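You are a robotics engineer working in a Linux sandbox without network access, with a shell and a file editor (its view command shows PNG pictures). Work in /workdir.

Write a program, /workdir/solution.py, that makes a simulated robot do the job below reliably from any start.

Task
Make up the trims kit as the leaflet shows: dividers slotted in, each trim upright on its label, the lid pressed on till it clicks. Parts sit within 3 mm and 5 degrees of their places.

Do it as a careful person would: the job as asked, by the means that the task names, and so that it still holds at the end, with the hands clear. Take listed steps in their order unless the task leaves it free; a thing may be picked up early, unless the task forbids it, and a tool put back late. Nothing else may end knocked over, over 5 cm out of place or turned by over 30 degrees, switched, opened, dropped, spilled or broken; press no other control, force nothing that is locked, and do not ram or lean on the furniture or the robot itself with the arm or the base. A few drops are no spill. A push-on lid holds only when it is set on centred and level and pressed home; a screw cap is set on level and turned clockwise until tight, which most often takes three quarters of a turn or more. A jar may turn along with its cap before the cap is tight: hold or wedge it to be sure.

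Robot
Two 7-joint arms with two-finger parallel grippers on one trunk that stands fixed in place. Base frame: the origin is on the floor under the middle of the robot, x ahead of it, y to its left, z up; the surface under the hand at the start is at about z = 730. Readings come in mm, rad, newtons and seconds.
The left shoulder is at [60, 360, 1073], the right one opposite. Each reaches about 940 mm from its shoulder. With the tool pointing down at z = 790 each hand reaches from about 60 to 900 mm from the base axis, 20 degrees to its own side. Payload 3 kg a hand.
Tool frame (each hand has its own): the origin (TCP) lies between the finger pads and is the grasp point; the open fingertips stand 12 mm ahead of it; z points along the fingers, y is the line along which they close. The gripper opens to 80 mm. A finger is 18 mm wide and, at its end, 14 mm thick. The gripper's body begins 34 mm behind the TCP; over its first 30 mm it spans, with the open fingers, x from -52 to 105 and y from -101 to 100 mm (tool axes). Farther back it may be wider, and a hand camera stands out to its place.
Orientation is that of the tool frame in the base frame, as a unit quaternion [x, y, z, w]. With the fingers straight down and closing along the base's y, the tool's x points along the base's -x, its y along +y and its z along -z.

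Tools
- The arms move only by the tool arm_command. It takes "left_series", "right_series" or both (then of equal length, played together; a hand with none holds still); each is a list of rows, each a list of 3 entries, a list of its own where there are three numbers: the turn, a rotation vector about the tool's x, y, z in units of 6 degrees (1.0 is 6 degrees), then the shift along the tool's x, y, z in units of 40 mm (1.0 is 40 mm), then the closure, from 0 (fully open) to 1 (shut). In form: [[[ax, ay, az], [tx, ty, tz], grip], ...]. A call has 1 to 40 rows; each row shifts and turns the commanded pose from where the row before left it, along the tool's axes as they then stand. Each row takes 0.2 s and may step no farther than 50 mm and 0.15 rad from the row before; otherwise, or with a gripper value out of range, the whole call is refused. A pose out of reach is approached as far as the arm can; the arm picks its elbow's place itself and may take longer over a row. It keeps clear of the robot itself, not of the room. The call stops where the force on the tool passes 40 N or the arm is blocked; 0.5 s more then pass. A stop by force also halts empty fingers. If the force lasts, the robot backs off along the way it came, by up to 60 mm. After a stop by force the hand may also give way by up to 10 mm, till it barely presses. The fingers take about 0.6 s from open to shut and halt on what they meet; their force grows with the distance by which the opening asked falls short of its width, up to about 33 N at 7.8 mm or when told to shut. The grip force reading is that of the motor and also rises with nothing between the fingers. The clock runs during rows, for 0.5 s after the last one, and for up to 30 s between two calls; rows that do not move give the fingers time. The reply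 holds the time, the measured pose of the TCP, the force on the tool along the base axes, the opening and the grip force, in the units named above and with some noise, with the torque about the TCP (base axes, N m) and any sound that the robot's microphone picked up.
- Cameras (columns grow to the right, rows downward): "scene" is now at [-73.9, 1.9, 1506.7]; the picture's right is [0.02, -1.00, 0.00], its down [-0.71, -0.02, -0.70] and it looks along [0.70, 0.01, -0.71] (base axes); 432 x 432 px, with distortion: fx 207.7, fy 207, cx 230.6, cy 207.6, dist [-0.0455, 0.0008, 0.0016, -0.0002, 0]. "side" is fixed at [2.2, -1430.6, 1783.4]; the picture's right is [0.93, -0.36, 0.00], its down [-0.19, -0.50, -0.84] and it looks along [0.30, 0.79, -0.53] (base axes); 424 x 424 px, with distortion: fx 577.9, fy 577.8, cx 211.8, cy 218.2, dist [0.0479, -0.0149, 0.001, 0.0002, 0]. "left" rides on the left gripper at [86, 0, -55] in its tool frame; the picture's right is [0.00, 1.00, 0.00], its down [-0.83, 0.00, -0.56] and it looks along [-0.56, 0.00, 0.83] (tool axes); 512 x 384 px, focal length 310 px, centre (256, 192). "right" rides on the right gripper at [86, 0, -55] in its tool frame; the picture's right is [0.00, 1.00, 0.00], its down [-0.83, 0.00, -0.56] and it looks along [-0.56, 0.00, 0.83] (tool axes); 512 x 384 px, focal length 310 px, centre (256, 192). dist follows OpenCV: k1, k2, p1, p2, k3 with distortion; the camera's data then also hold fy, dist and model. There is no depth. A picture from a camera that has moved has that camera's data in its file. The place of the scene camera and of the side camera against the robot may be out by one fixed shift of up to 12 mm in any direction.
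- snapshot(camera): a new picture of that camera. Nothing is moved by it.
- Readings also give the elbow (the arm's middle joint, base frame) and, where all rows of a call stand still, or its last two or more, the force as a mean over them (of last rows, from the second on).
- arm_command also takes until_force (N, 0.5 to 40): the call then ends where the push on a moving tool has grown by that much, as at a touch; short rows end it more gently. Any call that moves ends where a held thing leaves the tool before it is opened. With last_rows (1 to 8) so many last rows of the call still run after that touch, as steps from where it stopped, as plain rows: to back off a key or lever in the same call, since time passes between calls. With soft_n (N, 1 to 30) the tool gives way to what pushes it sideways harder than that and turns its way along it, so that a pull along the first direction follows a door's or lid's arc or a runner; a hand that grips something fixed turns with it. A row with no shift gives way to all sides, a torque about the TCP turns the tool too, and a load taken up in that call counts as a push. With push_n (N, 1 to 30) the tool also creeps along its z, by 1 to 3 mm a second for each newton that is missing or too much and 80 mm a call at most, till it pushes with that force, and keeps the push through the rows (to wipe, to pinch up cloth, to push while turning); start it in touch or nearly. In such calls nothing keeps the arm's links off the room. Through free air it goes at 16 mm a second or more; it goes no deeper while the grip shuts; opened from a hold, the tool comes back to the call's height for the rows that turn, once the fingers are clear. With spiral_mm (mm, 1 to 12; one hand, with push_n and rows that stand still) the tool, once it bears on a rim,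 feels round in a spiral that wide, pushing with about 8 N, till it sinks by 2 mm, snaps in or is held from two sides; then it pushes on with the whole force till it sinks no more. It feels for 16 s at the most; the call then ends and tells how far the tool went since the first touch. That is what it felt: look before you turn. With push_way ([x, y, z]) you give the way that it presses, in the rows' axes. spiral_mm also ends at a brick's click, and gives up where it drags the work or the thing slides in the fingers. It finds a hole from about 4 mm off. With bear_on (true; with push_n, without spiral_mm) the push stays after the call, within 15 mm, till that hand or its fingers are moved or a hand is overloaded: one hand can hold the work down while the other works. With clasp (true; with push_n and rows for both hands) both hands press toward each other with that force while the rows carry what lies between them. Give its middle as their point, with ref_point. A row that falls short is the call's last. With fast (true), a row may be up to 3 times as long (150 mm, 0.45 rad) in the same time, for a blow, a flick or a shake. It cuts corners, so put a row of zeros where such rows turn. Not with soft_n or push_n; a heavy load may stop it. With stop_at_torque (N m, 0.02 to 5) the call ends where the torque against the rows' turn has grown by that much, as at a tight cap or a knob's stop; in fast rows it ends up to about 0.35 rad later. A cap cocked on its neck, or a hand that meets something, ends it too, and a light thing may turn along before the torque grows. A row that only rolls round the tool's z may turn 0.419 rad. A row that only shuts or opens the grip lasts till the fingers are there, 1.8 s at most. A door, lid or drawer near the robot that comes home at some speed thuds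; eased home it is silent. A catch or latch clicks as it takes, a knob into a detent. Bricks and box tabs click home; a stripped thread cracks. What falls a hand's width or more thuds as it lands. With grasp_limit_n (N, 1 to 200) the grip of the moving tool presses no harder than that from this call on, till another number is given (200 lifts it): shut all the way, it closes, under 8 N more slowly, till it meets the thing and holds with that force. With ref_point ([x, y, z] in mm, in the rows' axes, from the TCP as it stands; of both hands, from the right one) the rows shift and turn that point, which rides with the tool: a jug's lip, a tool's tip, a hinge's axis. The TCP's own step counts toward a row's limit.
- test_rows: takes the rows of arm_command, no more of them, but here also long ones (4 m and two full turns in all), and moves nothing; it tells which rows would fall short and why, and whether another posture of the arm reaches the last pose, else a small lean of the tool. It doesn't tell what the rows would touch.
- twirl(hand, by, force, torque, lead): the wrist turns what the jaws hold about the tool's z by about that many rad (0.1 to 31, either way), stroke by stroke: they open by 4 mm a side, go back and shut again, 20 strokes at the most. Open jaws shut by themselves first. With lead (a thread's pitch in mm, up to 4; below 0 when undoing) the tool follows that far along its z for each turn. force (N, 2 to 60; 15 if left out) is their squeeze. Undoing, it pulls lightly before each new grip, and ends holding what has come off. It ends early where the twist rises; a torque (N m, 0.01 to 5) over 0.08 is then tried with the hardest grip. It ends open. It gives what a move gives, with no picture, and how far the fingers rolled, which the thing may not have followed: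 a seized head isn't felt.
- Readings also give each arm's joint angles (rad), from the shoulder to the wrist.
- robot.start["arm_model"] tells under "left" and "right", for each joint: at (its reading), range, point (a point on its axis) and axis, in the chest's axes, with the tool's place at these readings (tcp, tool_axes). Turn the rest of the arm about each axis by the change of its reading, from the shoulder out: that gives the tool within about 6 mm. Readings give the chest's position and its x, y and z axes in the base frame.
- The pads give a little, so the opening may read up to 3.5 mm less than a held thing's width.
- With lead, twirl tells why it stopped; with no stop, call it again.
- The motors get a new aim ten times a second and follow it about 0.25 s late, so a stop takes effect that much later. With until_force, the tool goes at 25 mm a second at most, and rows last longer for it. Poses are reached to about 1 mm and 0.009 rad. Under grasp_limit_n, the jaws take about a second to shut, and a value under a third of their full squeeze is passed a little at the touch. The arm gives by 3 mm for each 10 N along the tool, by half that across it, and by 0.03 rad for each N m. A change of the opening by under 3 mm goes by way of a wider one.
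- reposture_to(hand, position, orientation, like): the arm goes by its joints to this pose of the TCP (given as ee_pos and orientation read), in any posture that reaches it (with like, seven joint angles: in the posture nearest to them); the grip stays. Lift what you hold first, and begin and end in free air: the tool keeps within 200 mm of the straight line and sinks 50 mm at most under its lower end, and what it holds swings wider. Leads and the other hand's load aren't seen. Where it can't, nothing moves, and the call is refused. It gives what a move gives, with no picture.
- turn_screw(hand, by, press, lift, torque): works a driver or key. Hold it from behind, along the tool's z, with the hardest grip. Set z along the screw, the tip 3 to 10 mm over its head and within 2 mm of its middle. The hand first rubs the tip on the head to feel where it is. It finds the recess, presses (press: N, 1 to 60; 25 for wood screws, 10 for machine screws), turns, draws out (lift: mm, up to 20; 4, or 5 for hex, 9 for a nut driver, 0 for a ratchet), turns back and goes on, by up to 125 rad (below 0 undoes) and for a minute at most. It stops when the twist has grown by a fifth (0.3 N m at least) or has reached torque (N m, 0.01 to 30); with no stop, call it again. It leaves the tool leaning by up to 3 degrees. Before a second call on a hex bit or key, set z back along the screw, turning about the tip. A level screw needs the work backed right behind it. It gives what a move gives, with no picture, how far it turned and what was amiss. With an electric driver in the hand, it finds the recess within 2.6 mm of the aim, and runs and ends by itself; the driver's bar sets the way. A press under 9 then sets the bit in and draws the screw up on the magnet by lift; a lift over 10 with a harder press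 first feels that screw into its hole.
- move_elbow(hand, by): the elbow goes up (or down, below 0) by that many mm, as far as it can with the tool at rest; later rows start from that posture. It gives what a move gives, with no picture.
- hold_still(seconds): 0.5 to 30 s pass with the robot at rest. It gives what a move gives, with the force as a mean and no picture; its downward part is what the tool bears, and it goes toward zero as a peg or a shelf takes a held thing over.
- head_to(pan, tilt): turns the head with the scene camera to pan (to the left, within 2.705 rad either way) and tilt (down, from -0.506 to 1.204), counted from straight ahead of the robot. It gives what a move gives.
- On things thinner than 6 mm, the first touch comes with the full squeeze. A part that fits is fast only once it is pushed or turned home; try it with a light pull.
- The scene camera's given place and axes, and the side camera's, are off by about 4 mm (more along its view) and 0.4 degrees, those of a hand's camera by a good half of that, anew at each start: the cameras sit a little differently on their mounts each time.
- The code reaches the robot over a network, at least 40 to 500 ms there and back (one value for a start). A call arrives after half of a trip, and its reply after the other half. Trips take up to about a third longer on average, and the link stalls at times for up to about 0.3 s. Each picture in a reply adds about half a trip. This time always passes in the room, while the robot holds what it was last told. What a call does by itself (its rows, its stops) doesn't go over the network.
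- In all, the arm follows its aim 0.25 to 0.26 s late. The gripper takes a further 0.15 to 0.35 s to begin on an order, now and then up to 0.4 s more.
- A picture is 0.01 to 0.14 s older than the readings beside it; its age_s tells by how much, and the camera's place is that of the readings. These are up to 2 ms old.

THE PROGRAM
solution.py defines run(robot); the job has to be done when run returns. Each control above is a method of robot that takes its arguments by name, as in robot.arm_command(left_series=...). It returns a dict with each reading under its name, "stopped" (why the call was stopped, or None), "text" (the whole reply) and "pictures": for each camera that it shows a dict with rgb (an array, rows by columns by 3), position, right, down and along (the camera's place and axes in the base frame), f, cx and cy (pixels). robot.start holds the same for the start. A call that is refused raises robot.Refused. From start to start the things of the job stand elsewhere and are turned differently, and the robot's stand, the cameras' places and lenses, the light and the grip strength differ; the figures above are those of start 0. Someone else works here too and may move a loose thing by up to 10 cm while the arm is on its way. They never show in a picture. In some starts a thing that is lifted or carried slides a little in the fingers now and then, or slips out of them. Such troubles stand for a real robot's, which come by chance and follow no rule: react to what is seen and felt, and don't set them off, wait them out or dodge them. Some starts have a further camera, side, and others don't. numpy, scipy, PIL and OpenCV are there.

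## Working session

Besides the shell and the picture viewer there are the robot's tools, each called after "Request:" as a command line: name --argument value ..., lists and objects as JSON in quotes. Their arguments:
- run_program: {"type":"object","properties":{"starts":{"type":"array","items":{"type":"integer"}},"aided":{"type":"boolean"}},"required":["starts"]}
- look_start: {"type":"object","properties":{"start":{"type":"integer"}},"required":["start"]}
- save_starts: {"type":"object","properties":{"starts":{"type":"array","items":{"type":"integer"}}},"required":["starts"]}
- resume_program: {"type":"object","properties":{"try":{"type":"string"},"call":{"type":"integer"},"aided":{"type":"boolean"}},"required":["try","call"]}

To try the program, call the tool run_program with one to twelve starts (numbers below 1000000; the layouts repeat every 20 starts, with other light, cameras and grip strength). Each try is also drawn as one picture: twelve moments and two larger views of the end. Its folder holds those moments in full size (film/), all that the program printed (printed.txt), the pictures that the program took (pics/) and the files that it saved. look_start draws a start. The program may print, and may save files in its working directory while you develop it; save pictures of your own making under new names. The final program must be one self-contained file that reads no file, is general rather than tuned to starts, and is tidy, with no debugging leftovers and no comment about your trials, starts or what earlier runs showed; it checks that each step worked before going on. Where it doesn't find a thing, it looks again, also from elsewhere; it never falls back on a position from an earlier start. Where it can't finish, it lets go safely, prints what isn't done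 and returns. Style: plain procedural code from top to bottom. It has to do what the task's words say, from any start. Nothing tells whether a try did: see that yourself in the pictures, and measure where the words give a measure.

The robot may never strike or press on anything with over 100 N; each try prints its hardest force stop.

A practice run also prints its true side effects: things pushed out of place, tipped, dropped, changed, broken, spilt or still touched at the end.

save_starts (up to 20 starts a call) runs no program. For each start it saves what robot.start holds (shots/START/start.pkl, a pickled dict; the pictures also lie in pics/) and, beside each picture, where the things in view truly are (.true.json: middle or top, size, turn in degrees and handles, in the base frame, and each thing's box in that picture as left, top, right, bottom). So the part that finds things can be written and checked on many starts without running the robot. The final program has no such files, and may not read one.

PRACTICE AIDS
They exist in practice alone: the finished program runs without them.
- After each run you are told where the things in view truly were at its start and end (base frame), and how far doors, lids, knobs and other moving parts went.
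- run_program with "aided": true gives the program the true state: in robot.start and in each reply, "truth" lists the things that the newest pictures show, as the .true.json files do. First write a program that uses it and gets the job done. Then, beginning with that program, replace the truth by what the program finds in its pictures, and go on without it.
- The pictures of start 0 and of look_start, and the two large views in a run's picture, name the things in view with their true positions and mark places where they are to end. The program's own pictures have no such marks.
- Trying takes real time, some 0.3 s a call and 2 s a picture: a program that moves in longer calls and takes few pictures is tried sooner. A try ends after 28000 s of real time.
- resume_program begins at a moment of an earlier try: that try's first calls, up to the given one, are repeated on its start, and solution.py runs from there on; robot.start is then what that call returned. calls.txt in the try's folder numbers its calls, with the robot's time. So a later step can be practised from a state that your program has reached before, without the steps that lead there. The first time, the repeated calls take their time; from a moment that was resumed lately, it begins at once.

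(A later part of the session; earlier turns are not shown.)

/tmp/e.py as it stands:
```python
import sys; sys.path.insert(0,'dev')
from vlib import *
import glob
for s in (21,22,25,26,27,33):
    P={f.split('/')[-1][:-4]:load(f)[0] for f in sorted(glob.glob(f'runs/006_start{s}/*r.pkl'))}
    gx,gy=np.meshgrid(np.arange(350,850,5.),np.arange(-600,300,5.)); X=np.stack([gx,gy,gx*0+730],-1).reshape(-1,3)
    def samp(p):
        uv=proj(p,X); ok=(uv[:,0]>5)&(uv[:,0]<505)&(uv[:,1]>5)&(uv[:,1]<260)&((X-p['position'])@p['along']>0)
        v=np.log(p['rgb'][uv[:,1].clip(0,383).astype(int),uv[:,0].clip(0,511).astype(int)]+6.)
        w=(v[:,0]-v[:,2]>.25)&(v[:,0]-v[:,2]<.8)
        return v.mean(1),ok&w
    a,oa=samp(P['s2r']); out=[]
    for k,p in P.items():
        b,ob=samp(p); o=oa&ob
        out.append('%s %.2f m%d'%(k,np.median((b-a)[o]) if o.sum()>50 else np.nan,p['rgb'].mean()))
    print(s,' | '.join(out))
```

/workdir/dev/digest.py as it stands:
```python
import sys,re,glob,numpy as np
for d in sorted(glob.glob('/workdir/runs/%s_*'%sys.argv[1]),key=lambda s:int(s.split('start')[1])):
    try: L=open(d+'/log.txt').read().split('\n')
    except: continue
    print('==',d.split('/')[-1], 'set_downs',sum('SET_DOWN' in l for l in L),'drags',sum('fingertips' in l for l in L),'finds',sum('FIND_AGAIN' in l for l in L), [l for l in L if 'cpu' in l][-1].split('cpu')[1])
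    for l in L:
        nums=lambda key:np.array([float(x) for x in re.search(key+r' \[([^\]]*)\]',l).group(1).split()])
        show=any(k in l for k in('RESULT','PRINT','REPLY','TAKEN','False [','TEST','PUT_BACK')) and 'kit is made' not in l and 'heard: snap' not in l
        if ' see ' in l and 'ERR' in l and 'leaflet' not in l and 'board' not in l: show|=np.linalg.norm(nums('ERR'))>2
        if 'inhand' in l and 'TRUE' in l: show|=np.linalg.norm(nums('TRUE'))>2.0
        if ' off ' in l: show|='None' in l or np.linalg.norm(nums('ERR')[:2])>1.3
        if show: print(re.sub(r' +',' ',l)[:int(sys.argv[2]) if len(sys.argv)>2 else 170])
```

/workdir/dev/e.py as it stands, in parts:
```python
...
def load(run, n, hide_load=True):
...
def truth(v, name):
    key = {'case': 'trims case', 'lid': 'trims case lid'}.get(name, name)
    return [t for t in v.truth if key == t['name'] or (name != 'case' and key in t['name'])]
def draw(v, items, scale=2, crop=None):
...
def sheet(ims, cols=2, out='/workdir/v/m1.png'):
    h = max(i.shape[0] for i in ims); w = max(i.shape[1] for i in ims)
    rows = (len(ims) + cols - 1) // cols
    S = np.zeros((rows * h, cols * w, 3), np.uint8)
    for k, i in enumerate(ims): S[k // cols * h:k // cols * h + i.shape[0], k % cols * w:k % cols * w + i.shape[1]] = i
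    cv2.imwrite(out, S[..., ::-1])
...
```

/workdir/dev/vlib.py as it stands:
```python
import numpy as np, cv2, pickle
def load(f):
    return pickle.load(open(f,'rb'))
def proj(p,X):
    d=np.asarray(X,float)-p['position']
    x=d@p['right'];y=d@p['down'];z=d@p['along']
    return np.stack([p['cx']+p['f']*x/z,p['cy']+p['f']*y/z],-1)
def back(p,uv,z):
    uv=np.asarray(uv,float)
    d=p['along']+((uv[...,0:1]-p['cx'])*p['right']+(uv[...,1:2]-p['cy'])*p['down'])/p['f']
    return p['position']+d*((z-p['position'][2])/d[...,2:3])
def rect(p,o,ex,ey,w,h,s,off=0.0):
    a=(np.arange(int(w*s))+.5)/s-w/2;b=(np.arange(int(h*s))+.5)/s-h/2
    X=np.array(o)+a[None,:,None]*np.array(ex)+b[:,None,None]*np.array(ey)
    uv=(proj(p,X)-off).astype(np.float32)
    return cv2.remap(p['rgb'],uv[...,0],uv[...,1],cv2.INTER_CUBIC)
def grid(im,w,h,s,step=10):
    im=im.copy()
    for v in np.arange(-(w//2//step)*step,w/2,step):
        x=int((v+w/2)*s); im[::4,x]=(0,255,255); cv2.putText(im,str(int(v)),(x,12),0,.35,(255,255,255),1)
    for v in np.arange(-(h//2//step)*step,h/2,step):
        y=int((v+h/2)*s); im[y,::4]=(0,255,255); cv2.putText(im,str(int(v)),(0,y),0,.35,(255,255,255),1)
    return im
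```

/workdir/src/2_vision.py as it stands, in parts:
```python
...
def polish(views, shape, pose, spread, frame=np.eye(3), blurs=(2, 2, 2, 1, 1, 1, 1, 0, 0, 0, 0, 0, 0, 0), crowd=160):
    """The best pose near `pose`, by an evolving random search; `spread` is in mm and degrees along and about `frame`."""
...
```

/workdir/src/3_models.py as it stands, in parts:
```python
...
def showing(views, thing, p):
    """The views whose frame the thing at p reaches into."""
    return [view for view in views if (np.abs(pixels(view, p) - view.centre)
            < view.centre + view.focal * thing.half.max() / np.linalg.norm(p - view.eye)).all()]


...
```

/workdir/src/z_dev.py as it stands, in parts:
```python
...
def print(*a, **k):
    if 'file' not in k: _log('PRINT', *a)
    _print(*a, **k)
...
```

```bash
cd /workdir; python3 dev/digest.py 026 170
```

```text
== 026_start40 set_downs 0 drags 6 finds 0  141 wall 1098
 22 see case [1, 2] True [684.9 26.6 756. ] tilt 0 yaw -103.3 ['e0.38 t0.48 s3.13', 'e0.18 t0.26 s0.28 x'] ERR [2.9 3.6 0. ] tilt 0 yaw -103.0
 156 inhand 24 TRUE [-0.1 -0.2 6. ] tilt 5
 215 inhand 27 TRUE [ 0.3 -0. 3.4] tilt 3
 360 PRINT the fingers did not close on the blue spool; trying again
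 554 off press stud tin [48] None ERR [-0.8 -0.1 0. ] tilt 0 yaw -24.0
 557 off press stud tin [49] [2.2 0.2 0. ] ERR [ 1.4 -0.1 0. ] tilt 0 yaw -24.0
 685 off press stud tin [60] [-6. 13.2 0. ] ERR [-5.5 13.4 0. ] tilt 0 yaw -23.0
 731 RESULT OK [(1.4, 0, 'press stud tin'), (1.3, 0, 'size label roll'), (1.0, 0, 'blue spool')] tilt 0
== 026_start41 set_downs 2 drags 6 finds 11  171 wall 1756
 120 inhand 20 TRUE [ 0.3 -0.4 2.5] tilt 0
 132 PRINT the long divider caught on the case; trying again
 134 inhand 22 TRUE [-0.5 0.2 2.7] tilt 1
 147 PRINT the long divider caught on the case; trying again
 148 inhand 24 TRUE [-0.4 0.2 2.3] tilt 2
 212 inhand 27 TRUE [0.9 0.6 2.9] tilt 3
 314 inhand 32 TRUE [ 0.7 -0.5 4.2] tilt 3
 326 PRINT the short divider caught on the case; trying again
 328 inhand 34 TRUE [-3. 0.3 4.1] tilt 3
 489 PRINT the blue spool slipped out of the fingers; trying again
 489 REPLY ['stopped in row 1 (right hand): the held thing left the tool; the commanded pose is now the measured one']
 490 PRINT stopped in row 1 (right hand): the held thing left the tool; the commanded pose is now the measured one; trying again
 493 see blue spool [44] False [660.9 -12.8 749. ] tilt 0 yaw -66.4 ['e0.25 t0.13 s0.65 x'] ERR [-44.1 66.2 -6. ] tilt 0 yaw -115.0
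 498 see blue spool [45] False [660.9 -12.8 749. ] tilt 0 yaw -66.4 ['e0.58 t0.31 s0.29 x', 'e0.57 t0.30 s0.30 x'] ERR [-44.1 66.2 -6. ] tilt 0 yaw -115.0
 506 see blue spool [46] False [660.9 -12.8 749. ] tilt 0 yaw -66.4 ['e0.22 t0.14 s0.65 x', 'e0.52 t0.04 s0.58 x'] ERR [-44.1 66.2 -6. ] tilt 0 yaw -115.0
 537 see blue spool [47, 48] False [660.9 -12.8 749. ] tilt 0 yaw -66.4 ['e0.33 t0.12 s1.45 x', 'e0.52 t0.06 s0.63 x'] ERR [ 205.9 -301.8 0. ] tilt 0 yaw -62.0
 537 PRINT the blue spool is nowhere to be seen; trying again
 545 see blue spool [59] False [660.9 -12.8 749. ] tilt 0 yaw -66.4 ['e0.37 t0.04 s0.59 x'] ERR [-44.1 66.2 -6. ] tilt 0 yaw -115.0
 550 see blue spool [60] False [660.9 -12.8 749. ] tilt 0 yaw -66.4 ['e0.51 t0.28 s0.39 x', 'e0.60 t0.16 s0.42 x'] ERR [-44.1 66.2 -6. ] tilt 0 yaw -115.0
 558 see blue spool [61] False [660.9 -12.8 749. ] tilt 0 yaw -66.4 ['e0.23 t0.14 s0.65 x', 'e0.15 t0.13 s0.65 x'] ERR [-44.1 66.2 -6. ] tilt 0 yaw -115.0
 591 see blue spool [62, 63] False [660.9 -12.8 749. ] tilt 0 yaw -66.4 ['e0.25 t0.23 s0.32 x', 'e0.37 t0.13 s0.40 x'] ERR [ 205.9 -301.8 0. ] tilt 0 yaw -62.0
 591 PRINT the blue spool is nowhere to be seen; trying again
 598 see blue spool [74] False [660.9 -12.8 749. ] tilt 0 yaw -66.4 ['e0.23 t0.12 s0.65 x'] ERR [-44.1 66.2 -6. ] tilt 0 yaw -115.0
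 604 see blue spool [75] False [660.9 -12.8 749. ] tilt 0 yaw -66.4 ['e0.64 t0.18 s0.38 x', 'e0.63 t0.18 s0.38 x'] ERR [-44.1 66.2 -6. ] tilt 0 yaw -115.0
 612 see blue spool [76] False [660.9 -12.8 749. ] tilt 0 yaw -66.4 ['e0.42 t0.29 s0.55 x', 'e0.23 t0.14 s0.65 x'] ERR [-44.1 66.2 -6. ] tilt 0 yaw -115.0
 642 see blue spool [77, 78] False [660.9 -12.8 749. ] tilt 0 yaw -66.4 ['e0.19 t0.15 s0.75 x', 'e0.17 t0.17 s0.64 x'] ERR [ 205.9 -301.8 0. ] tilt 0 yaw -62.0
 642 PRINT the blue spool is nowhere to be seen; trying again
 648 see blue spool [89] False [660.9 -12.8 749. ] tilt 0 yaw -66.4 ['e0.37 t0.29 s0.58 x', 'e0.27 t0.13 s0.65 x'] ERR [-44.1 66.2 -6. ] tilt 0 yaw -115.0
 652 see blue spool [90] False [660.9 -12.8 749. ] tilt 0 yaw -66.4 ['e0.62 t0.16 s0.40 x', 'e0.30 t0.26 s0.30 x'] ERR [-44.1 66.2 -6. ] tilt 0 yaw -115.0
 660 see blue spool [91] False [660.9 -12.8 749. ] tilt 0 yaw -66.4 ['e0.23 t0.14 s0.65 x', 'e0.51 t0.04 s0.65 x'] ERR [-44.1 66.2 -6. ] tilt 0 yaw -115.0
 692 see blue spool [92, 93] False [660.9 -12.8 749. ] tilt 0 yaw -66.4 ['e0.38 t0.15 s0.39 x', 'e0.18 t0.16 s0.59 x'] ERR [ 205.9 -301.8 0. ] tilt 0 yaw -62.0
 692 PRINT the blue spool is nowhere to be seen; trying again
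 840 PRINT the fingers did not close on the press stud tin; trying again
 1014 see blue spool [128] False [660.9 -12.8 749. ] tilt 0 yaw -66.4 ['e0.27 t0.13 s0.65 x', 'e0.22 t0.13 s0.59 x'] ERR [-44.1 67.2 -6. ] tilt 0 yaw -115.0
 1019 see blue spool [129] False [660.9 -12.8 749. ] tilt 0 yaw -66.4 ['e0.63 t0.17 s0.39 x', 'e0.63 t0.16 s0.41 x'] ERR [-44.1 67.2 -6. ] tilt 0 yaw -115.0
 1027 see blue spool [130] False [660.9 -12.8 749. ] tilt 0 yaw -66.4 ['e0.43 t0.06 s0.38 x', 'e0.24 t0.08 s0.36 x'] ERR [-44.1 67.2 -6. ] tilt 0 yaw -115.0
 1057 see blue spool [131, 132] False [660.9 -12.8 749. ] tilt 0 yaw -66.4 ['e0.40 t0.12 s0.36 x', 'e0.18 t0.12 s0.38 x'] ERR [ 205.9 -301.8 0. ] tilt 0 yaw -62.0
 1057 PRINT the blue spool is nowhere to be seen; trying again
 1063 see blue spool [143] False [660.9 -12.8 749. ] tilt 0 yaw -66.4 ['e0.38 t0.28 s0.58 x', 'e0.26 t0.13 s0.65 x'] ERR [-44.1 67.2 -6. ] tilt 0 yaw -115.0
 1069 see blue spool [144] False [660.9 -12.8 749. ] tilt 0 yaw -66.4 ['e0.66 t0.16 s0.35 x', 'e0.66 t0.16 s0.35 x'] ERR [-44.1 67.2 -6. ] tilt 0 yaw -115.0
 1076 see blue spool [145] False [660.9 -12.8 749. ] tilt 0 yaw -66.4 ['e0.24 t0.14 s0.65 x', 'e0.18 t0.13 s0.65 x'] ERR [-44.1 67.2 -6. ] tilt 0 yaw -115.0
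 1108 see blue spool [146, 147] False [660.9 -12.8 749. ] tilt 0 yaw -66.4 ['e0.27 t0.13 s2.00 x', 'e0.40 t0.08 s1.03 x'] ERR [ 205.9 -301.8 0. ] tilt 0 yaw -62.0
 1108 PRINT the blue spool is nowhere to be seen; trying again
 1115 see blue spool [158] False [660.9 -12.8 749. ] tilt 0 yaw -66.4 ['e0.27 t0.13 s0.65 x', 'e0.21 t0.12 s0.65 x'] ERR [-44.1 67.2 -6. ] tilt 0 yaw -115.0
 1120 see blue spool [159] False [660.9 -12.8 749. ] tilt 0 yaw -66.4 ['e0.65 t0.16 s0.34 x', 'e0.65 t0.16 s0.35 x'] ERR [-44.1 67.2 -6. ] tilt 0 yaw -115.0
 1128 see blue spool [160] False [660.9 -12.8 749. ] tilt 0 yaw -66.4 ['e0.23 t0.14 s0.65 x', 'e0.48 t0.04 s0.65 x'] ERR [-44.1 67.2 -6. ] tilt 0 yaw -115.0
 1158 see blue spool [161, 162] False [660.9 -12.8 749. ] tilt 0 yaw -66.4 ['e0.25 t0.14 s1.27 x', 'e0.57 t0.06 s0.62 x'] ERR [ 205.9 -301.8 0. ] tilt 0 yaw -62.0
 1158 PRINT the blue spool is nowhere to be seen; trying again
 1164 see blue spool [173] False [660.9 -12.8 749. ] tilt 0 yaw -66.4 ['e0.39 t0.28 s0.58 x', 'e0.50 t0.20 s0.58 x'] ERR [-44.1 67.2 -6. ] tilt 0 yaw -115.0
 1169 see blue spool [174] False [660.9 -12.8 749. ] tilt 0 yaw -66.4 ['e0.56 t0.29 s0.27 x', 'e0.39 t0.25 s0.28 x'] ERR [-44.1 67.2 -6. ] tilt 0 yaw -115.0
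 1176 see blue spool [175] False [660.9 -12.8 749. ] tilt 0 yaw -66.4 ['e0.37 t0.28 s0.54 x', 'e0.23 t0.14 s0.63 x'] ERR [-44.1 67.2 -6. ] tilt 0 yaw -115.0
 1209 see blue spool [176, 177] False [660.9 -12.8 749. ] tilt 0 yaw -66.4 ['e0.21 t0.14 s0.70 x', 'e0.20 t0.14 s0.77 x'] ERR [ 205.9 -301.8 0. ] tilt 0 yaw -62.0
 1209 PRINT the blue spool is nowhere to be seen; trying again
 1215 see blue spool [188] False [660.9 -12.8 749. ] tilt 0 yaw -66.4 ['e0.37 t0.28 s0.58 x', 'e0.26 t0.14 s0.65 x'] ERR [-44.1 67.2 -6. ] tilt 0 yaw -115.0
 1220 see blue spool [189] False [660.9 -12.8 749. ] tilt 0 yaw -66.4 ['e0.66 t0.16 s0.34 x', 'e0.24 t0.34 s0.26 x'] ERR [-44.1 67.2 -6. ] tilt 0 yaw -115.0
 1228 see blue spool [190] False [660.9 -12.8 749. ] tilt 0 yaw -66.4 ['e0.42 t0.24 s0.56 x', 'e0.22 t0.14 s0.62 x'] ERR [-44.1 67.2 -6. ] tilt 0 yaw -115.0
 1260 see blue spool [191, 192] False [660.9 -12.8 749. ] tilt 0 yaw -66.4 ['e0.30 t0.14 s1.94 x', 'e0.26 t0.06 s0.69 x'] ERR [ 205.9 -301.8 0. ] tilt 0 yaw -62.0
 1260 PRINT the blue spool is nowhere to be seen; trying again
 1266 see blue spool [203] False [660.9 -12.8 749. ] tilt 0 yaw -66.4 ['e0.50 t0.28 s0.23 x', 'e0.26 t0.13 s0.65 x'] ERR [-44.1 67.2 -6. ] tilt 0 yaw -115.0
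 1272 see blue spool [204] False [660.9 -12.8 749. ] tilt 0 yaw -66.4 ['e0.65 t0.16 s0.33 x', 'e0.65 t0.16 s0.32 x'] ERR [-44.1 67.2 -6. ] tilt 0 yaw -115.0
 1279 see blue spool [205] False [660.9 -12.8 749. ] tilt 0 yaw -66.4 ['e0.45 t0.29 s0.58 x', 'e0.38 t0.26 s0.56 x'] ERR [-44.1 67.2 -6. ] tilt 0 yaw -115.0
 1312 see blue spool [206, 207] False [660.9 -12.8 749. ] tilt 0 yaw -66.4 ['e0.59 t0.05 s0.54 x', 'e0.44 t0.06 s0.41 x'] ERR [ 205.9 -301.8 0. ] tilt 0 yaw -62.0
 1312 PRINT the blue spool is nowhere to be seen; trying again
 1312 RESULT BAD [(334.1, 0, 'case lid'), (2.3, 180, 'red spool'), (1.5, 0, 'orange button pot')] tilt 180
 1312 PRINT Not done: the blue spool is not in place; the lid is not in place
== 026_start42 set_downs 3 drags 18 finds 77  180 wall 1939
 29 see case [1, 2] True [ 690.2 -205.4 756. ] tilt 0 yaw 22.0 ['e0.53 t0.51 s2.78', 'e0.23 t0.22 s0.83 x'] ERR [-2.8 -0.4 0. ] tilt 0 yaw 22.0
 75 see long divider [1, 2] True [ 608.6 -566.3 758. ] tilt 0 yaw -89.9 ['e0.52 t0.74 s0.97', 'e0.41 t0.61 s1.51'] ERR [ 0.6 -61.3 0. ] tilt 0 yaw -90.0
 112 see long divider [19] True [ 608.2 -565.3 758. ] tilt 0 yaw -90.0 ['e0.69 t0.60 s0.50'] ERR [ 0.2 -60.3 0. ] tilt 0 yaw -90.0
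 129 inhand 20 TRUE [-60.6 -0.7 -0.2] tilt 0
 142 REPLY ['the right tool went since the first touch: [-5.3, 2.3, -0.6]']
 267 PRINT the short divider caught on the case; trying again
 282 REPLY ['the right tool went since the first touch: [-1.4, -3.9, -39.1]', 'stopped in row 2 (right hand): it sank and bears again, or is held from two sides; the comm
 329 inhand 29 TRUE [2.1 0.2 6.9] tilt 5
 341 REPLY ['the right tool went since the first touch: [4.4, 3.8, -6.0]']
 457 REPLY ['the right tool went since the first touch: [-5.9, -1.5, -2.0]']
 506 see case [36] False [ 684.4 -196.5 756. ] tilt 0 yaw 20.7 ['e0.35 t0.26 s0.44 x', 'e0.35 t0.26 s0.44 x'] ERR [10.4 3.5 0. ] tilt 0 yaw 21.0
 539 see case [38] False [ 674.2 -200. 756. ] tilt 0 yaw 21.2 ['e0.28 t0.30 s0.37 x', 'e0.23 t0.23 s0.44 x'] ERR [9.2 4. 0. ] tilt 0 yaw 22.0
 629 REPLY ['stopped in row 6 (right hand): the held thing left the tool; the commanded pose is now the measured one']
 631 PRINT the needle tube slipped out of the fingers; trying again
 637 TEST right hand would fall short: row 4, 5, 6, 7 (row 4: the arm would meet the robot's body; short by 8.0 mm and 0.105 rad; no clear posture reaches the last pose f
 721 inhand 50 [ 0.7 0. 17.4] pitch -0.0 SEEN [ 3. 0.5 -0.1] 12.9 m0.94 TAKEN gap 23.1 TRUE [ 3.9 0.3 -0.8] tilt 16
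 724 inhand 51 [ 3.7 0.5 17.3] pitch 12.9 SEEN [1. 0. 0.2] 5.6 m0.91 TAKEN gap 23.1 TRUE [ 2.5 0.3 -0.8] tilt 24
 727 inhand 52 [ 4.7 0.5 17.5] pitch 18.5 SEEN [ 0.1 -0. -0.6] 5.2 m0.93 TAKEN gap 23.1 TRUE [ 1.8 -0.2 -1.9] tilt 25
 730 inhand 53 [ 4.8 0.5 16.9] pitch 23.7 SEEN [ 0.7 0.1 -0.5] 2.8 m0.96 gap 23.1 TRUE [ 2. -0.3 -1.3] tilt 27
 730 PUT_BACK cpu 79 wall 1067
 743 PRINT the case has got out of reach; trying again
 748 see case [54] False [ 734.7 -177.2 756. ] tilt 0 yaw 9.5 ['e0.30 t0.33 s0.44 x', 'e0.30 t0.33 s0.44 x'] ERR [ 0.7 -0.2 0. ] tilt 0 yaw 10.0
 798 PRINT the fingers did not close on the needle tube; trying again
 826 PUT_BACK cpu 93 wall 1184
 839 PRINT the case has got out of reach; trying again
 844 see case [63] False [ 740.4 -185.6 756. ] tilt 0 yaw 7.1 ['e0.32 t0.34 s0.46 x', 'e0.32 t0.27 s0.46 x'] ERR [0.4 0.4 0. ] tilt 0 yaw 7.0
 853 see case [65] False [ 740.1 -184.9 756. ] tilt 0 yaw 7.1 ['e0.32 t0.34 s0.45 x', 'e0.32 t0.34 s0.45 x'] ERR [0.1 1.1 0. ] tilt 0 yaw 7.0
 862 see case [67] False [ 740.6 -185.3 756. ] tilt 0 yaw 7.1 ['e0.30 t0.35 s0.45 x', 'e0.30 t0.35 s0.45 x'] ERR [0.6 0.7 0. ] tilt 0 yaw 7.0
 871 see case [69] False [ 740.1 -185.5 756. ] tilt 0 yaw 7.0 ['e0.30 t0.33 s0.45 x', 'e0.30 t0.33 s0.45 x'] ERR [0.1 0.5 0. ] tilt 0 yaw 7.0
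 880 see case [71] False [ 740.3 -185.5 756. ] tilt 0 yaw 7.0 ['e0.30 t0.34 s0.45 x', 'e0.30 t0.34 s0.45 x'] ERR [0.3 0.5 0. ] tilt 0 yaw 7.0
 890 see case [73] False [ 740.8 -185.6 756. ] tilt 0 yaw 7.1 ['e0.32 t0.34 s0.46 x', 'e0.32 t0.34 s0.46 x'] ERR [0.8 0.4 0. ] tilt 0 yaw 7.0
 898 see case [75] False [ 740.6 -185.6 756. ] tilt 0 yaw 7.0 ['e0.31 t0.34 s0.45 x', 'e0.31 t0.34 s0.45 x'] ERR [0.6 0.4 0. ] tilt 0 yaw 7.0
 898 PRINT the case could not be pinned down; trying again
 907 see case [77] False [ 740.7 -185.8 756. ] tilt 0 yaw 7.0 ['e0.31 t0.34 s0.46 x', 'e0.24 t0.34 s0.35 x'] ERR [0.7 0.2 0. ] tilt 0 yaw 7.0
 916 see case [79] False [ 740.3 -185.6 756. ] tilt 0 yaw 7.1 ['e0.31 t0.34 s0.46 x', 'e0.37 t0.22 s0.29 x'] ERR [0.3 0.4 0. ] tilt 0 yaw 7.0
 925 see case [81] False [ 740.5 -186. 756. ] tilt 0 yaw 7.1 ['e0.31 t0.34 s0.46 x', 'e0.31 t0.34 s0.46 x'] ERR [0.5 0. 0. ] tilt 0 yaw 7.0
 934 see case [83] False [ 740.1 -185.4 756. ] tilt 0 yaw 7.0 ['e0.30 t0.34 s0.46 x', 'e0.30 t0.34 s0.46 x'] ERR [0.1 0.6 0. ] tilt 0 yaw 7.0
 943 see case [85] False [ 740.4 -185. 756. ] tilt 0 yaw 7.2 ['e0.31 t0.34 s0.45 x', 'e0.31 t0.34 s0.45 x'] ERR [0.4 1. 0. ] tilt 0 yaw 7.0
 952 see case [87] False [ 740.4 -185.7 756. ] tilt 0 yaw 7.1 ['e0.31 t0.34 s0.46 x', 'e0.31 t0.34 s0.46 x'] ERR [0.4 0.3 0. ] tilt 0 yaw 7.0
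 962 see case [89] False [ 740.2 -185.4 756. ] tilt 0 yaw 7.1 ['e0.32 t0.34 s0.45 x', 'e0.32 t0.34 s0.45 x'] ERR [0.2 0.6 0. ] tilt 0 yaw 7.0
 962 PRINT the case could not be pinned down; trying again
 971 see case [91] False [ 740.5 -185.3 756. ] tilt 0 yaw 7.1 ['e0.31 t0.34 s0.46 x', 'e0.31 t0.34 s0.46 x'] ERR [0.5 0.7 0. ] tilt 0 yaw 7.0
 980 see case [93] False [ 740.3 -184.9 756. ] tilt 0 yaw 7.0 ['e0.31 t0.34 s0.46 x', 'e0.31 t0.34 s0.46 x'] ERR [0.3 1.1 0. ] tilt 0 yaw 7.0
 989 see case [95] False [ 740.4 -185.5 756. ] tilt 0 yaw 7.0 ['e0.31 t0.34 s0.45 x', 'e0.31 t0.34 s0.45 x'] ERR [0.4 0.5 0. ] tilt 0 yaw 7.0
 998 see case [97] False [ 740.3 -185.8 756. ] tilt 0 yaw -172.9 ['e0.31 t0.34 s0.45 x', 'e0.31 t0.27 s0.45 x'] ERR [0.3 0.2 0. ] tilt 0 yaw 7.0
 1007 see case [99] False [ 740.3 -184.5 756. ] tilt 0 yaw 7.1 ['e0.32 t0.34 s0.46 x', 'e0.32 t0.34 s0.46 x'] ERR [0.3 1.5 0. ] tilt 0 yaw 7.0
 1016 see case [101] False [ 740.4 -185.7 756. ] tilt 0 yaw 7.1 ['e0.30 t0.35 s0.45 x', 'e0.39 t0.19 s0.28 x'] ERR [0.4 0.3 0. ] tilt 0 yaw 7.0
 1025 see case [103] False [ 740.2 -185.1 756. ] tilt 0 yaw 7.0 ['e0.31 t0.34 s0.45 x', 'e0.26 t0.34 s0.33 x'] ERR [0.2 0.9 0. ] tilt 0 yaw 7.0
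 1025 PRINT the case could not be pinned down; trying again
 1034 see case [105] False [ 740.3 -185.5 756. ] tilt 0 yaw 7.1 ['e0.31 t0.34 s0.45 x', 'e0.31 t0.34 s0.45 x'] ERR [0.3 0.5 0. ] tilt 0 yaw 7.0
 1043 see case [107] False [ 740.1 -185.3 756. ] tilt 0 yaw 7.0 ['e0.29 t0.34 s0.46 x', 'e0.29 t0.34 s0.46 x'] ERR [0.1 0.7 0. ] tilt 0 yaw 7.0
 1052 see case [109] False [ 740.4 -185.8 756. ] tilt 0 yaw 7.0 ['e0.31 t0.34 s0.44 x', 'e0.31 t0.34 s0.44 x'] ERR [0.4 0.2 0. ] tilt 0 yaw 7.0
 1061 see case [111] False [ 740.6 -185.7 756. ] tilt 0 yaw 7.0 ['e0.29 t0.34 s0.46 x', 'e0.29 t0.34 s0.46 x'] ERR [0.6 0.3 0. ] tilt 0 yaw 7.0
 1070 see case [113] False [ 740.4 -185.5 756. ] tilt 0 yaw 7.1 ['e0.30 t0.35 s0.45 x', 'e0.30 t0.35 s0.45 x'] ERR [0.4 0.5 0. ] tilt 0 yaw 7.0
< truncated lines 132-141 >
...0.34 s0.34 x'] ERR [0.8 0.3 0. ] tilt 0 yaw 7.0
 1151 PRINT the case could not be pinned down; trying again
 1160 see case [133] False [ 740.5 -185.5 756. ] tilt 0 yaw 7.0 ['e0.31 t0.34 s0.46 x', 'e0.31 t0.34 s0.46 x'] ERR [0.5 0.5 0. ] tilt 0 yaw 7.0
 1170 see case [135] False [ 740.1 -185.7 756. ] tilt 0 yaw 7.1 ['e0.30 t0.34 s0.45 x', 'e0.37 t0.21 s0.28 x'] ERR [0.1 0.3 0. ] tilt 0 yaw 7.0
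 1179 see case [137] False [ 739.6 -185.8 756. ] tilt 0 yaw 7.0 ['e0.31 t0.34 s0.45 x', 'e0.31 t0.34 s0.45 x'] ERR [-0.4 0.2 0. ] tilt 0 yaw 7.0
 1188 see case [139] False [ 740.6 -185.5 756. ] tilt 0 yaw 7.0 ['e0.31 t0.34 s0.45 x', 'e0.31 t0.34 s0.45 x'] ERR [0.6 0.5 0. ] tilt 0 yaw 7.0
 1196 see case [141] False [ 740.5 -185.7 756. ] tilt 0 yaw 7.0 ['e0.32 t0.34 s0.45 x', 'e0.32 t0.34 s0.45 x'] ERR [0.5 0.3 0. ] tilt 0 yaw 7.0
 1206 see case [143] False [ 740. -185.6 756. ] tilt 0 yaw 7.0 ['e0.31 t0.35 s0.46 x', 'e0.25 t0.34 s0.35 x'] ERR [0. 0.4 0. ] tilt 0 yaw 7.0
 1215 see case [145] False [ 740.2 -184.9 756. ] tilt 0 yaw 7.1 ['e0.32 t0.34 s0.45 x', 'e0.32 t0.34 s0.45 x'] ERR [0.2 1.1 0. ] tilt 0 yaw 7.0
 1215 PRINT the case could not be pinned down; trying again
 1224 see case [147] False [ 740.4 -185.4 756. ] tilt 0 yaw 7.0 ['e0.32 t0.34 s0.45 x', 'e0.32 t0.34 s0.45 x'] ERR [0.4 0.6 0. ] tilt 0 yaw 7.0
 1233 see case [149] False [ 740.6 -185.3 756. ] tilt 0 yaw 7.1 ['e0.30 t0.34 s0.46 x', 'e0.30 t0.34 s0.46 x'] ERR [0.6 0.7 0. ] tilt 0 yaw 7.0
 1242 see case [151] False [ 740.4 -185.7 756. ] tilt 0 yaw 7.1 ['e0.31 t0.34 s0.45 x', 'e0.31 t0.34 s0.45 x'] ERR [0.4 0.3 0. ] tilt 0 yaw 7.0
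 1251 see case [153] False [ 740.2 -185.8 756. ] tilt 0 yaw 7.1 ['e0.32 t0.34 s0.46 x', 'e0.32 t0.34 s0.46 x'] ERR [0.2 0.2 0. ] tilt 0 yaw 7.0
 1260 see case [155] False [ 740.2 -185.6 756. ] tilt 0 yaw 7.0 ['e0.32 t0.35 s0.45 x', 'e0.32 t0.35 s0.45 x'] ERR [0.2 0.4 0. ] tilt 0 yaw 7.0
 1269 see case [157] False [ 740.8 -185.6 756. ] tilt 0 yaw 7.0 ['e0.32 t0.35 s0.45 x', 'e0.25 t0.35 s0.35 x'] ERR [0.8 0.4 0. ] tilt 0 yaw 7.0
 1278 see case [159] False [ 740.2 -186. 756. ] tilt 0 yaw 6.9 ['e0.32 t0.35 s0.45 x', 'e0.32 t0.35 s0.45 x'] ERR [ 0.2 -0. 0. ] tilt 0 yaw 7.0
 1278 PRINT the case could not be pinned down; trying again
 1287 see case [161] False [ 739.9 -185.1 756. ] tilt 0 yaw 7.0 ['e0.32 t0.35 s0.46 x', 'e0.32 t0.35 s0.46 x'] ERR [-0.1 0.9 0. ] tilt 0 yaw 7.0
 1297 see case [163] False [ 740.4 -185.7 756. ] tilt 0 yaw -173.0 ['e0.32 t0.34 s0.45 x', 'e0.26 t0.34 s0.33 x'] ERR [0.4 0.3 0. ] tilt 0 yaw 7.0
 1306 see case [165] False [ 740. -185.3 756. ] tilt 0 yaw 7.0 ['e0.31 t0.35 s0.46 x', 'e0.31 t0.35 s0.46 x'] ERR [0. 0.7 0. ] tilt 0 yaw 7.0
 1315 see case [167] False [ 740.2 -185.8 756. ] tilt 0 yaw 7.0 ['e0.33 t0.35 s0.45 x', 'e0.33 t0.28 s0.45 x'] ERR [0.2 0.2 0. ] tilt 0 yaw 7.0
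 1324 see case [169] False [ 740.1 -185.3 756. ] tilt 0 yaw 7.0 ['e0.31 t0.34 s0.45 x', 'e0.31 t0.34 s0.45 x'] ERR [0.1 0.7 0. ] tilt 0 yaw 7.0
 1333 see case [171] False [ 740.2 -185.6 756. ] tilt 0 yaw -173.0 ['e0.31 t0.35 s0.45 x', 'e0.32 t0.28 s0.45 x'] ERR [0.2 0.4 0. ] tilt 0 yaw 7.0
 1342 see case [173] False [ 740.5 -185.1 756. ] tilt 0 yaw 7.1 ['e0.33 t0.35 s0.46 x', 'e0.32 t0.35 s0.46 x'] ERR [0.5 0.9 0. ] tilt 0 yaw 7.0
 1342 PRINT the case could not be pinned down; trying again
 1351 see case [175] False [ 740.3 -185.1 756. ] tilt 0 yaw 7.1 ['e0.31 t0.35 s0.46 x', 'e0.31 t0.35 s0.46 x'] ERR [0.3 0.9 0. ] tilt 0 yaw 7.0
 1360 see case [177] False [ 740.3 -185.7 756. ] tilt 0 yaw 7.1 ['e0.32 t0.35 s0.46 x', 'e0.32 t0.35 s0.46 x'] ERR [0.3 0.3 0. ] tilt 0 yaw 7.0
 1369 see case [179] False [ 740.5 -185.4 756. ] tilt 0 yaw 7.1 ['e0.33 t0.35 s0.45 x', 'e0.38 t0.19 s0.28 x'] ERR [0.5 0.6 0. ] tilt 0 yaw 7.0
 1378 see case [181] False [ 740.4 -185.8 756. ] tilt 0 yaw 7.1 ['e0.32 t0.34 s0.45 x', 'e0.32 t0.34 s0.45 x'] ERR [0.4 0.2 0. ] tilt 0 yaw 7.0
 1387 see case [183] False [ 740.2 -185. 756. ] tilt 0 yaw 7.1 ['e0.32 t0.35 s0.45 x', 'e0.32 t0.35 s0.45 x'] ERR [0.2 1. 0. ] tilt 0 yaw 7.0
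 1396 see case [185] False [ 740.2 -185.6 756. ] tilt 0 yaw 7.1 ['e0.31 t0.34 s0.45 x', 'e0.31 t0.34 s0.45 x'] ERR [0.2 0.4 0. ] tilt 0 yaw 7.0
 1405 see case [187] False [ 740.3 -185.5 756. ] tilt 0 yaw -173.0 ['e0.31 t0.35 s0.45 x', 'e0.27 t0.35 s0.47 x'] ERR [0.3 0.5 0. ] tilt 0 yaw 7.0
 1405 PRINT the case could not be pinned down; trying again
 1414 see case [189] False [ 739.9 -185.3 756. ] tilt 0 yaw 7.0 ['e0.32 t0.35 s0.46 x', 'e0.32 t0.35 s0.46 x'] ERR [-0.1 0.7 0. ] tilt 0 yaw 7.0
 1423 see case [191] False [ 740.1 -185.4 756. ] tilt 0 yaw 7.0 ['e0.31 t0.34 s0.45 x', 'e0.31 t0.34 s0.45 x'] ERR [0.1 0.6 0. ] tilt 0 yaw 7.0
 1432 see case [193] False [ 740.2 -185.8 756. ] tilt 0 yaw 7.0 ['e0.32 t0.34 s0.45 x', 'e0.32 t0.34 s0.45 x'] ERR [0.2 0.2 0. ] tilt 0 yaw 7.0
 1441 see case [195] False [ 740.4 -186. 756. ] tilt 0 yaw 7.0 ['e0.32 t0.35 s0.46 x', 'e0.32 t0.35 s0.46 x'] ERR [0.4 0. 0. ] tilt 0 yaw 7.0
 1450 see case [197] False [ 740.5 -185.7 756. ] tilt 0 yaw 7.0 ['e0.32 t0.35 s0.45 x', 'e0.25 t0.35 s0.35 x'] ERR [0.5 0.3 0. ] tilt 0 yaw 7.0
 1459 see case [199] False [ 740.3 -186.1 756. ] tilt 0 yaw 7.1 ['e0.32 t0.35 s0.45 x', 'e0.32 t0.35 s0.45 x'] ERR [ 0.3 -0.1 0. ] tilt 0 yaw 7.0
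 1468 see case [201] False [ 740.3 -185.4 756. ] tilt 0 yaw 7.0 ['e0.32 t0.34 s0.45 x', 'e0.32 t0.34 s0.45 x'] ERR [0.3 0.6 0. ] tilt 0 yaw 7.0
 1468 PRINT the case could not be pinned down; trying again
 1478 see case [203] False [ 740.2 -185.4 756. ] tilt 0 yaw 7.1 ['e0.31 t0.35 s0.45 x', 'e0.26 t0.34 s0.35 x'] ERR [0.2 0.6 0. ] tilt 0 yaw 7.0
 1487 see case [205] False [ 740.7 -185.3 756. ] tilt 0 yaw 7.1 ['e0.32 t0.35 s0.46 x', 'e0.32 t0.28 s0.45 x'] ERR [0.7 0.7 0. ] tilt 0 yaw 7.0
 1496 see case [207] False [ 740.3 -185.8 756. ] tilt 0 yaw 7.1 ['e0.33 t0.35 s0.46 x', 'e0.33 t0.35 s0.46 x'] ERR [0.3 0.2 0. ] tilt 0 yaw 7.0
== 026_start43 set_downs 4 drags 1 finds 0  140 wall 1189
 20 see case [1, 2] True [712.6 -86.3 756. ] tilt 0 yaw -174.6 ['e0.54 t0.56 s2.98', 'e0.28 t0.15 s0.40 x'] ERR [1.6 1.7 0. ] tilt 0 yaw -174.0
 417 inhand 43 [-0.7 -0. 20.4] pitch -0.3 SEEN [0.3 0. 2.1] -0.5 m1.16 gap 26.5 TRUE [-0.6 0.2 2.1] tilt 1
 709 off elastic roll [67] [ 12.8 -11.6 0. ] ERR [ 13.1 -11.2 0. ] tilt 0 yaw -75.0
 731 inhand 70 TRUE [-0.4 -0.1 6.6] tilt 0
 736 REPLY ['the right tool went since the first touch: [-3.0, 8.4, -0.5]']
 764 RESULT BAD [(5.8, 0, 'elastic roll'), (4.8, 0, 'needle tube'), (4.2, 0, 'white spool')] tilt 0
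== 026_start44 set_downs 2 drags 1 finds 0  126 wall 1055
 63 see short divider [1, 2] True [ 620.5 -560.9 758. ] tilt 0 yaw 89.7 ['e0.50 t0.83 s0.99'] ERR [-0.5 4.1 0. ] tilt 0 yaw -90.0
 265 inhand 28 [ 0. -0. 18.8] pitch 0.1 SEEN [0. 0. 3.3] -1.2 m1.22 TAKEN gap 22.5 TRUE [-0.9 -0.7 3.7] tilt 0
 662 off needle tube [58] None ERR [0.6 0.8 0.5] tilt 0 yaw -59.0
 701 RESULT OK [(1.7, 0, 'needle tube'), (1.4, 0, 'white spool'), (1.4, 0, 'size label roll')] tilt 0
== 026_start45 set_downs 5 drags 2 finds 9  165 wall 1533
 24 see case [1, 2] True [ 726.5 -207.9 756. ] tilt 0 yaw -90.6 ['e0.38 t0.49 s3.15', 'e0.14 t0.18 s2.90 x'] ERR [-0.5 2.1 0. ] tilt 0 yaw -90.0
 154 inhand 22 TRUE [ 0.7 -0.1 2.4] tilt 2
 341 REPLY ['stopped in row 12 (left hand): the held thing left the tool; the commanded pose is now the measured one']
 346 PRINT the blue spool slipped out of the fingers; trying again
 428 inhand 38 [ 0.7 0. 20.9] pitch -0.1 SEEN [ 0.8 -0. 2.4] 0.7 m1.16 gap 26.6 TRUE [-0.3 -0.3 3.2] tilt 0
 631 inhand 53 [-3.2 -0. 10.4] pitch -20.1 SEEN [ 2.9 0.1 -0.8] 8.3 m1.01 TAKEN gap 32.9 TRUE [ 1.4 0. -0.4] tilt 19
 777 REPLY ['stopped in row 15 (right hand): the held thing left the tool; the commanded pose is now the measured one']
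 780 PRINT the elastic roll slipped out of the fingers; trying again
 783 see elastic roll [65] True [799.2 -82.4 745.9] tilt 72 yaw 43.0 ['e0.57 t0.25 s0.70', 'e0.35 t0.27 s0.69 x'] ERR [104.2 24.6 -7.1] tilt 90 yaw -91.0
 789 see elastic roll [66] False [799.2 -82.4 745.9] tilt 72 yaw 43.0 ['e0.22 t0.36 s0.62 x', 'e0.12 t0.28 s0.68 x'] ERR [104.2 24.6 -7.1] tilt 90 yaw -91.0
 792 see elastic roll [67] False [799.2 -82.4 745.9] tilt 72 yaw 43.0 [] ERR [104.2 24.6 -7.1] tilt 90 yaw -91.0
 797 see elastic roll [68] True [720.5 436.4 745. ] tilt 0 yaw 2.0 ['e0.62 t0.55 s0.53', 'e0.61 t0.47 s0.18'] ERR [ 25.5 543.4 -8. ] tilt 90 yaw -91.0
 809 see elastic roll [69] False [720.5 436.4 745. ] tilt 0 yaw 2.0 ['e0.19 t0.03 s0.68 x', 'e0.11 t0.03 s0.68 x'] ERR [ 25.5 543.4 -8. ] tilt 90 yaw -91.0
 813 see elastic roll [70] False [720.5 436.4 745. ] tilt 0 yaw 2.0 [] ERR [ 25.5 543.4 -8. ] tilt 90 yaw -91.0
 818 see elastic roll [71] False [720.5 436.4 745. ] tilt 0 yaw 2.0 [] ERR [ 25.5 543.4 -8. ] tilt 90 yaw -91.0
 825 see elastic roll [72] False [720.5 436.4 745. ] tilt 0 yaw 2.0 [] ERR [ 25.5 543.4 -8. ] tilt 90 yaw -91.0
 857 see elastic roll [73, 74] False [720.5 436.4 745. ] tilt 0 yaw 2.0 ['e0.19 t0.34 s0.98 x'] ERR [-129.5 646.4 0. ] tilt 0 yaw -42.0
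 857 PRINT the elastic roll is nowhere to be seen; trying again
 862 see elastic roll [85] False [720.5 436.4 745. ] tilt 0 yaw 2.0 [] ERR [ 25.5 543.4 -8. ] tilt 90 yaw -91.0
 867 see elastic roll [86] False [720.5 436.4 745. ] tilt 0 yaw 2.0 [] ERR [ 25.5 543.4 -8. ] tilt 90 yaw -91.0
 874 see elastic roll [87] False [720.5 436.4 745. ] tilt 0 yaw 2.0 [] ERR [ 25.5 543.4 -8. ] tilt 90 yaw -91.0
 905 see elastic roll [88, 89] False [720.5 436.4 745. ] tilt 0 yaw 2.0 ['e0.24 t0.31 s1.40 x', 'e0.06 t0.31 s1.40 x'] ERR [-129.5 646.4 0. ] tilt 0 yaw -42.0
 905 PRINT the elastic roll is nowhere to be seen; trying again
 910 see elastic roll [100] False [720.5 436.4 745. ] tilt 0 yaw 2.0 [] ERR [ 25.5 543.4 -8. ] tilt 90 yaw -91.0
 915 see elastic roll [101] False [720.5 436.4 745. ] tilt 0 yaw 2.0 [] ERR [ 25.5 543.4 -8. ] tilt 90 yaw -91.0
 922 see elastic roll [102] False [720.5 436.4 745. ] tilt 0 yaw 2.0 [] ERR [ 25.5 543.4 -8. ] tilt 90 yaw -91.0
 955 see elastic roll [103, 104] False [720.5 436.4 745. ] tilt 0 yaw 2.0 ['e0.29 t0.21 s1.22 x'] ERR [-129.5 646.4 0. ] tilt 0 yaw -42.0
 955 PRINT the elastic roll is nowhere to be seen; trying again
 961 see elastic roll [115] False [720.5 436.4 745. ] tilt 0 yaw 2.0 [] ERR [ 25.5 543.4 -8. ] tilt 90 yaw -91.0
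 966 see elastic roll [116] False [720.5 436.4 745. ] tilt 0 yaw 2.0 [] ERR [ 25.5 543.4 -8. ] tilt 90 yaw -91.0
 974 see elastic roll [117] False [720.5 436.4 745. ] tilt 0 yaw 2.0 ['e0.17 t0.49 s0.41 x', 'e0.08 t0.27 s0.33 x'] ERR [ 25.5 543.4 -8. ] tilt 90 yaw -91.0
 1006 see elastic roll [118, 119] False [720.5 436.4 745. ] tilt 0 yaw 2.0 ['e0.22 t0.24 s0.83 x', 'e0.05 t0.16 s0.95 x'] ERR [-129.5 646.4 0. ] tilt 0 yaw -42.0
 1006 PRINT the elastic roll is nowhere to be seen; trying again
 1012 see elastic roll [130] False [720.5 436.4 745. ] tilt 0 yaw 2.0 [] ERR [ 25.5 543.4 -8. ] tilt 90 yaw -91.0
 1016 see elastic roll [131] False [720.5 436.4 745. ] tilt 0 yaw 2.0 [] ERR [ 25.5 543.4 -8. ] tilt 90 yaw -91.0
 1024 see elastic roll [132] False [720.5 436.4 745. ] tilt 0 yaw 2.0 [] ERR [ 25.5 543.4 -8. ] tilt 90 yaw -91.0
 1057 see elastic roll [133, 134] False [720.5 436.4 745. ] tilt 0 yaw 2.0 ['e0.27 t0.63 s0.70 x'] ERR [-129.5 646.4 0. ] tilt 0 yaw -42.0
 1057 PRINT the elastic roll is nowhere to be seen; trying again
 1062 see elastic roll [145] False [720.5 436.4 745. ] tilt 0 yaw 2.0 [] ERR [ 25.5 543.4 -8. ] tilt 90 yaw -91.0
 1067 see elastic roll [146] False [720.5 436.4 745. ] tilt 0 yaw 2.0 [] ERR [ 25.5 543.4 -8. ] tilt 90 yaw -91.0
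 1074 see elastic roll [147] True [213.3 501.4 740. ] tilt 89 yaw 61.5 ['e0.50 t0.53 s0.51'] ERR [-481.7 608.4 -13. ] tilt 90 yaw -91.0
 1082 see elastic roll [148] True [297.7 593.9 745. ] tilt 0 yaw 45.8 ['e0.64 t0.32 s0.11 x', 'e0.48 t0.33 s0.13'] ERR [-397.3 700.9 -8. ] tilt 90 yaw -91.0
 1088 see elastic roll [149] True [332.3 722.2 759.3] tilt 26 yaw -147.8 ['e0.39 t0.25 s0.33', 'e0.40 t0.22 s0.64'] ERR [-362.7 829.2 6.3] tilt 90 yaw -91.0
 1092 see elastic roll [150] True [516.7 866.8 743.5] tilt 5 yaw -158.1 ['e0.34 t0.53 s0.50 x', 'e0.31 t0.35 s0.28 x'] ERR [-178.3 973.8 -9.5] tilt 90 yaw -91.0
 1092 REPLY ['stopped in row 10 (left hand): the force on the tool passed its limit at 40 N (the readings are from after the stop); the commanded pose is now the measured
 1096 PRINT stopped in row 10 (left hand): the force on the tool passed its limit at 40 N (the readings are from after the stop); the commanded pose is now the measured o
 1096 REPLY ['stopped in row 2 (left hand): the force on the tool passed its limit at 40 N (the readings are from after the stop); the commanded pose is now the measured 
 1097 PRINT stopped in row 2 (left hand): the force on the tool passed its limit at 40 N (the readings are from after the stop); the commanded pose is now the measured on
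 1097 REPLY ['stopped in row 2 (left hand): the force on the tool passed its limit at 50 N (the readings are from after the stop); the commanded pose is now the measured 
 1099 PRINT stopped in row 2 (left hand): the force on the tool passed its limit at 50 N (the readings are from after the stop); the commanded pose is now the measured on
 1099 REPLY ['stopped in row 2 (left hand): the force on the tool passed its limit at 40 N (the readings are from after the stop); the commanded pose is now the measured 
 1100 PRINT stopped in row 2 (left hand): the force on the tool passed its limit at 40 N (the readings are from after the stop); the commanded pose is now the measured on
 1100 REPLY ['stopped in row 2 (left hand): the force on the tool passed its limit at 42 N (the readings are from after the stop); the commanded pose is now the measured 
 1102 PRINT stopped in row 2 (left hand): the force on the tool passed its limit at 42 N (the readings are from after the stop); the commanded pose is now the measured on
 1102 REPLY ['stopped in row 3 (left hand): the force on the tool passed its limit at 47 N (the readings are from after the stop); the commanded pose is now the measured 
 1103 PRINT stopped in row 3 (left hand): the force on the tool passed its limit at 47 N (the readings are from after the stop); the commanded pose is now the measured on
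 1106 RESULT BAD [(321.8, 0, 'case lid'), (15.4, 90, 'elastic roll'), (1.6, 0, 'needle tube')] tilt 90
 1106 PRINT Not done: the elastic roll is not in place; the lid is not in place
== 026_start46 set_downs 2 drags 1 finds 0  119 wall 969
 21 see case [1, 2] True [429.5 -90.3 756. ] tilt 0 yaw -9.7 ['e0.69 t0.65 s2.07', 'e0.50 t0.27 s0.84'] ERR [ 1.5 -2.3 0. ] tilt 0 yaw -10.0
 614 off press stud tin [58] [-0.3 0.3 0. ] ERR [1.3 0.6 0. ] tilt 0 yaw 146.0
 653 RESULT OK [(1.5, 0, 'blue spool'), (1.4, 0, 'white spool'), (1.3, 0, 'red spool')] tilt 1
== 026_start47 set_downs 1 drags 0 finds 1  125 wall 1103
 803 RESULT BAD [(1.7, 0, 'elastic roll'), (1.6, 0, 'press stud tin'), (1.6, 0, 'blue spool')] tilt 180
```

```bash
cd /workdir; python3 - <<'E'
import re
s=open('dev/digest.py').read()
s=s.replace("    for l in L:\n","    shown=0\n    for l in L:\n").replace("        if show: print(","        shown+=show\n        if show and (shown<14 or 'RESULT' in l): print(").replace("show|=np.linalg.norm(nums('ERR'))>2\n","show|=np.linalg.norm(nums('ERR'))>(6 if '[1, 2]' in l else 2)\n").replace("nums('TRUE'))>2.0","nums('TRUE'))>3.0").replace("'PRINT','REPLY',","'PRINT','since the first',")
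open('dev/digest.py','w').write(s)
E
ls runs/026_start47/v*.pkl | tail -3; grep "off \(white\|red\)" runs/026_start47/log.txt | cut -c1-100; python3 - <<'E'
import sys; sys.path.insert(0,'/workdir/dev')
from e import *
ims=[]
job,v=load('026_start42',19); t=job.dividers[0]; tr=np.array(truth(v,'long')[0]['centre'])
ims.append(draw(v,[(t.shape,t.p,t.R,(255,0,0)),(t.shape,tr,t.R,(0,255,0))],1.5))
for P in (t.p,tr):
    f=polish([v],t.shape,(P,t.R),(1,1,0,0,0,0.3)); print(f.p,f.edges,f.tones,f.share)
    vs=[load('026_start42',n)[1] for n in range(1,13)]
    f=polish(showing(vs,t,P),t.shape,(P,t.R),(1,1,0,0,0,0.3)); print('survey',f.p,f.edges,f.tones,f.share)
for n in (2,10): 
    v=vs[n-1]; ims.append(draw(v,[(t.shape,t.p,t.R,(255,0,0))],1.5))
import glob
n=len(glob.glob('/workdir/runs/026_start47/v*.pkl'))
ims.append(draw(load('026_start47',n-2)[1],[],1.5))
sheet(ims)
E
```

```text
runs/026_start47/v067.pkl
runs/026_start47/v068.pkl
runs/026_start47/v069.pkl
  457   off red spool [47] [0.4 0.3 0. ] ERR [ 0.2 -0.5  0. ] tilt 0 yaw -16.0
  556   off white spool [54] [0.1 0.9 0. ] ERR [-0.3 -0.1  0. ] tilt 180 yaw -121.0
  758   off red spool [67] [0.7 1.1 0. ] ERR [-0.1  0.2  0. ] tilt 0 yaw -16.0
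  758   off white spool [67] [-0.2  1.8  0. ] ERR [-0.5  0.5  0. ] tilt 180 yaw -121.0
[ 608.2 -565.3  758. ] 0.6898121819726051 0.603707994733538 0.5046296296296297
survey [ 608.6 -566.3  758. ] 0.5154690628202998 0.7485603332519531 0.9675925925925926
[ 608.2 -504.4  758. ] 0.7230712091547491 0.644413948059082 0.5694444444444444
survey [ 608.5 -505.3  758. ] 0.5285846705619018 0.7166898806619352 1.4033564814814814
```

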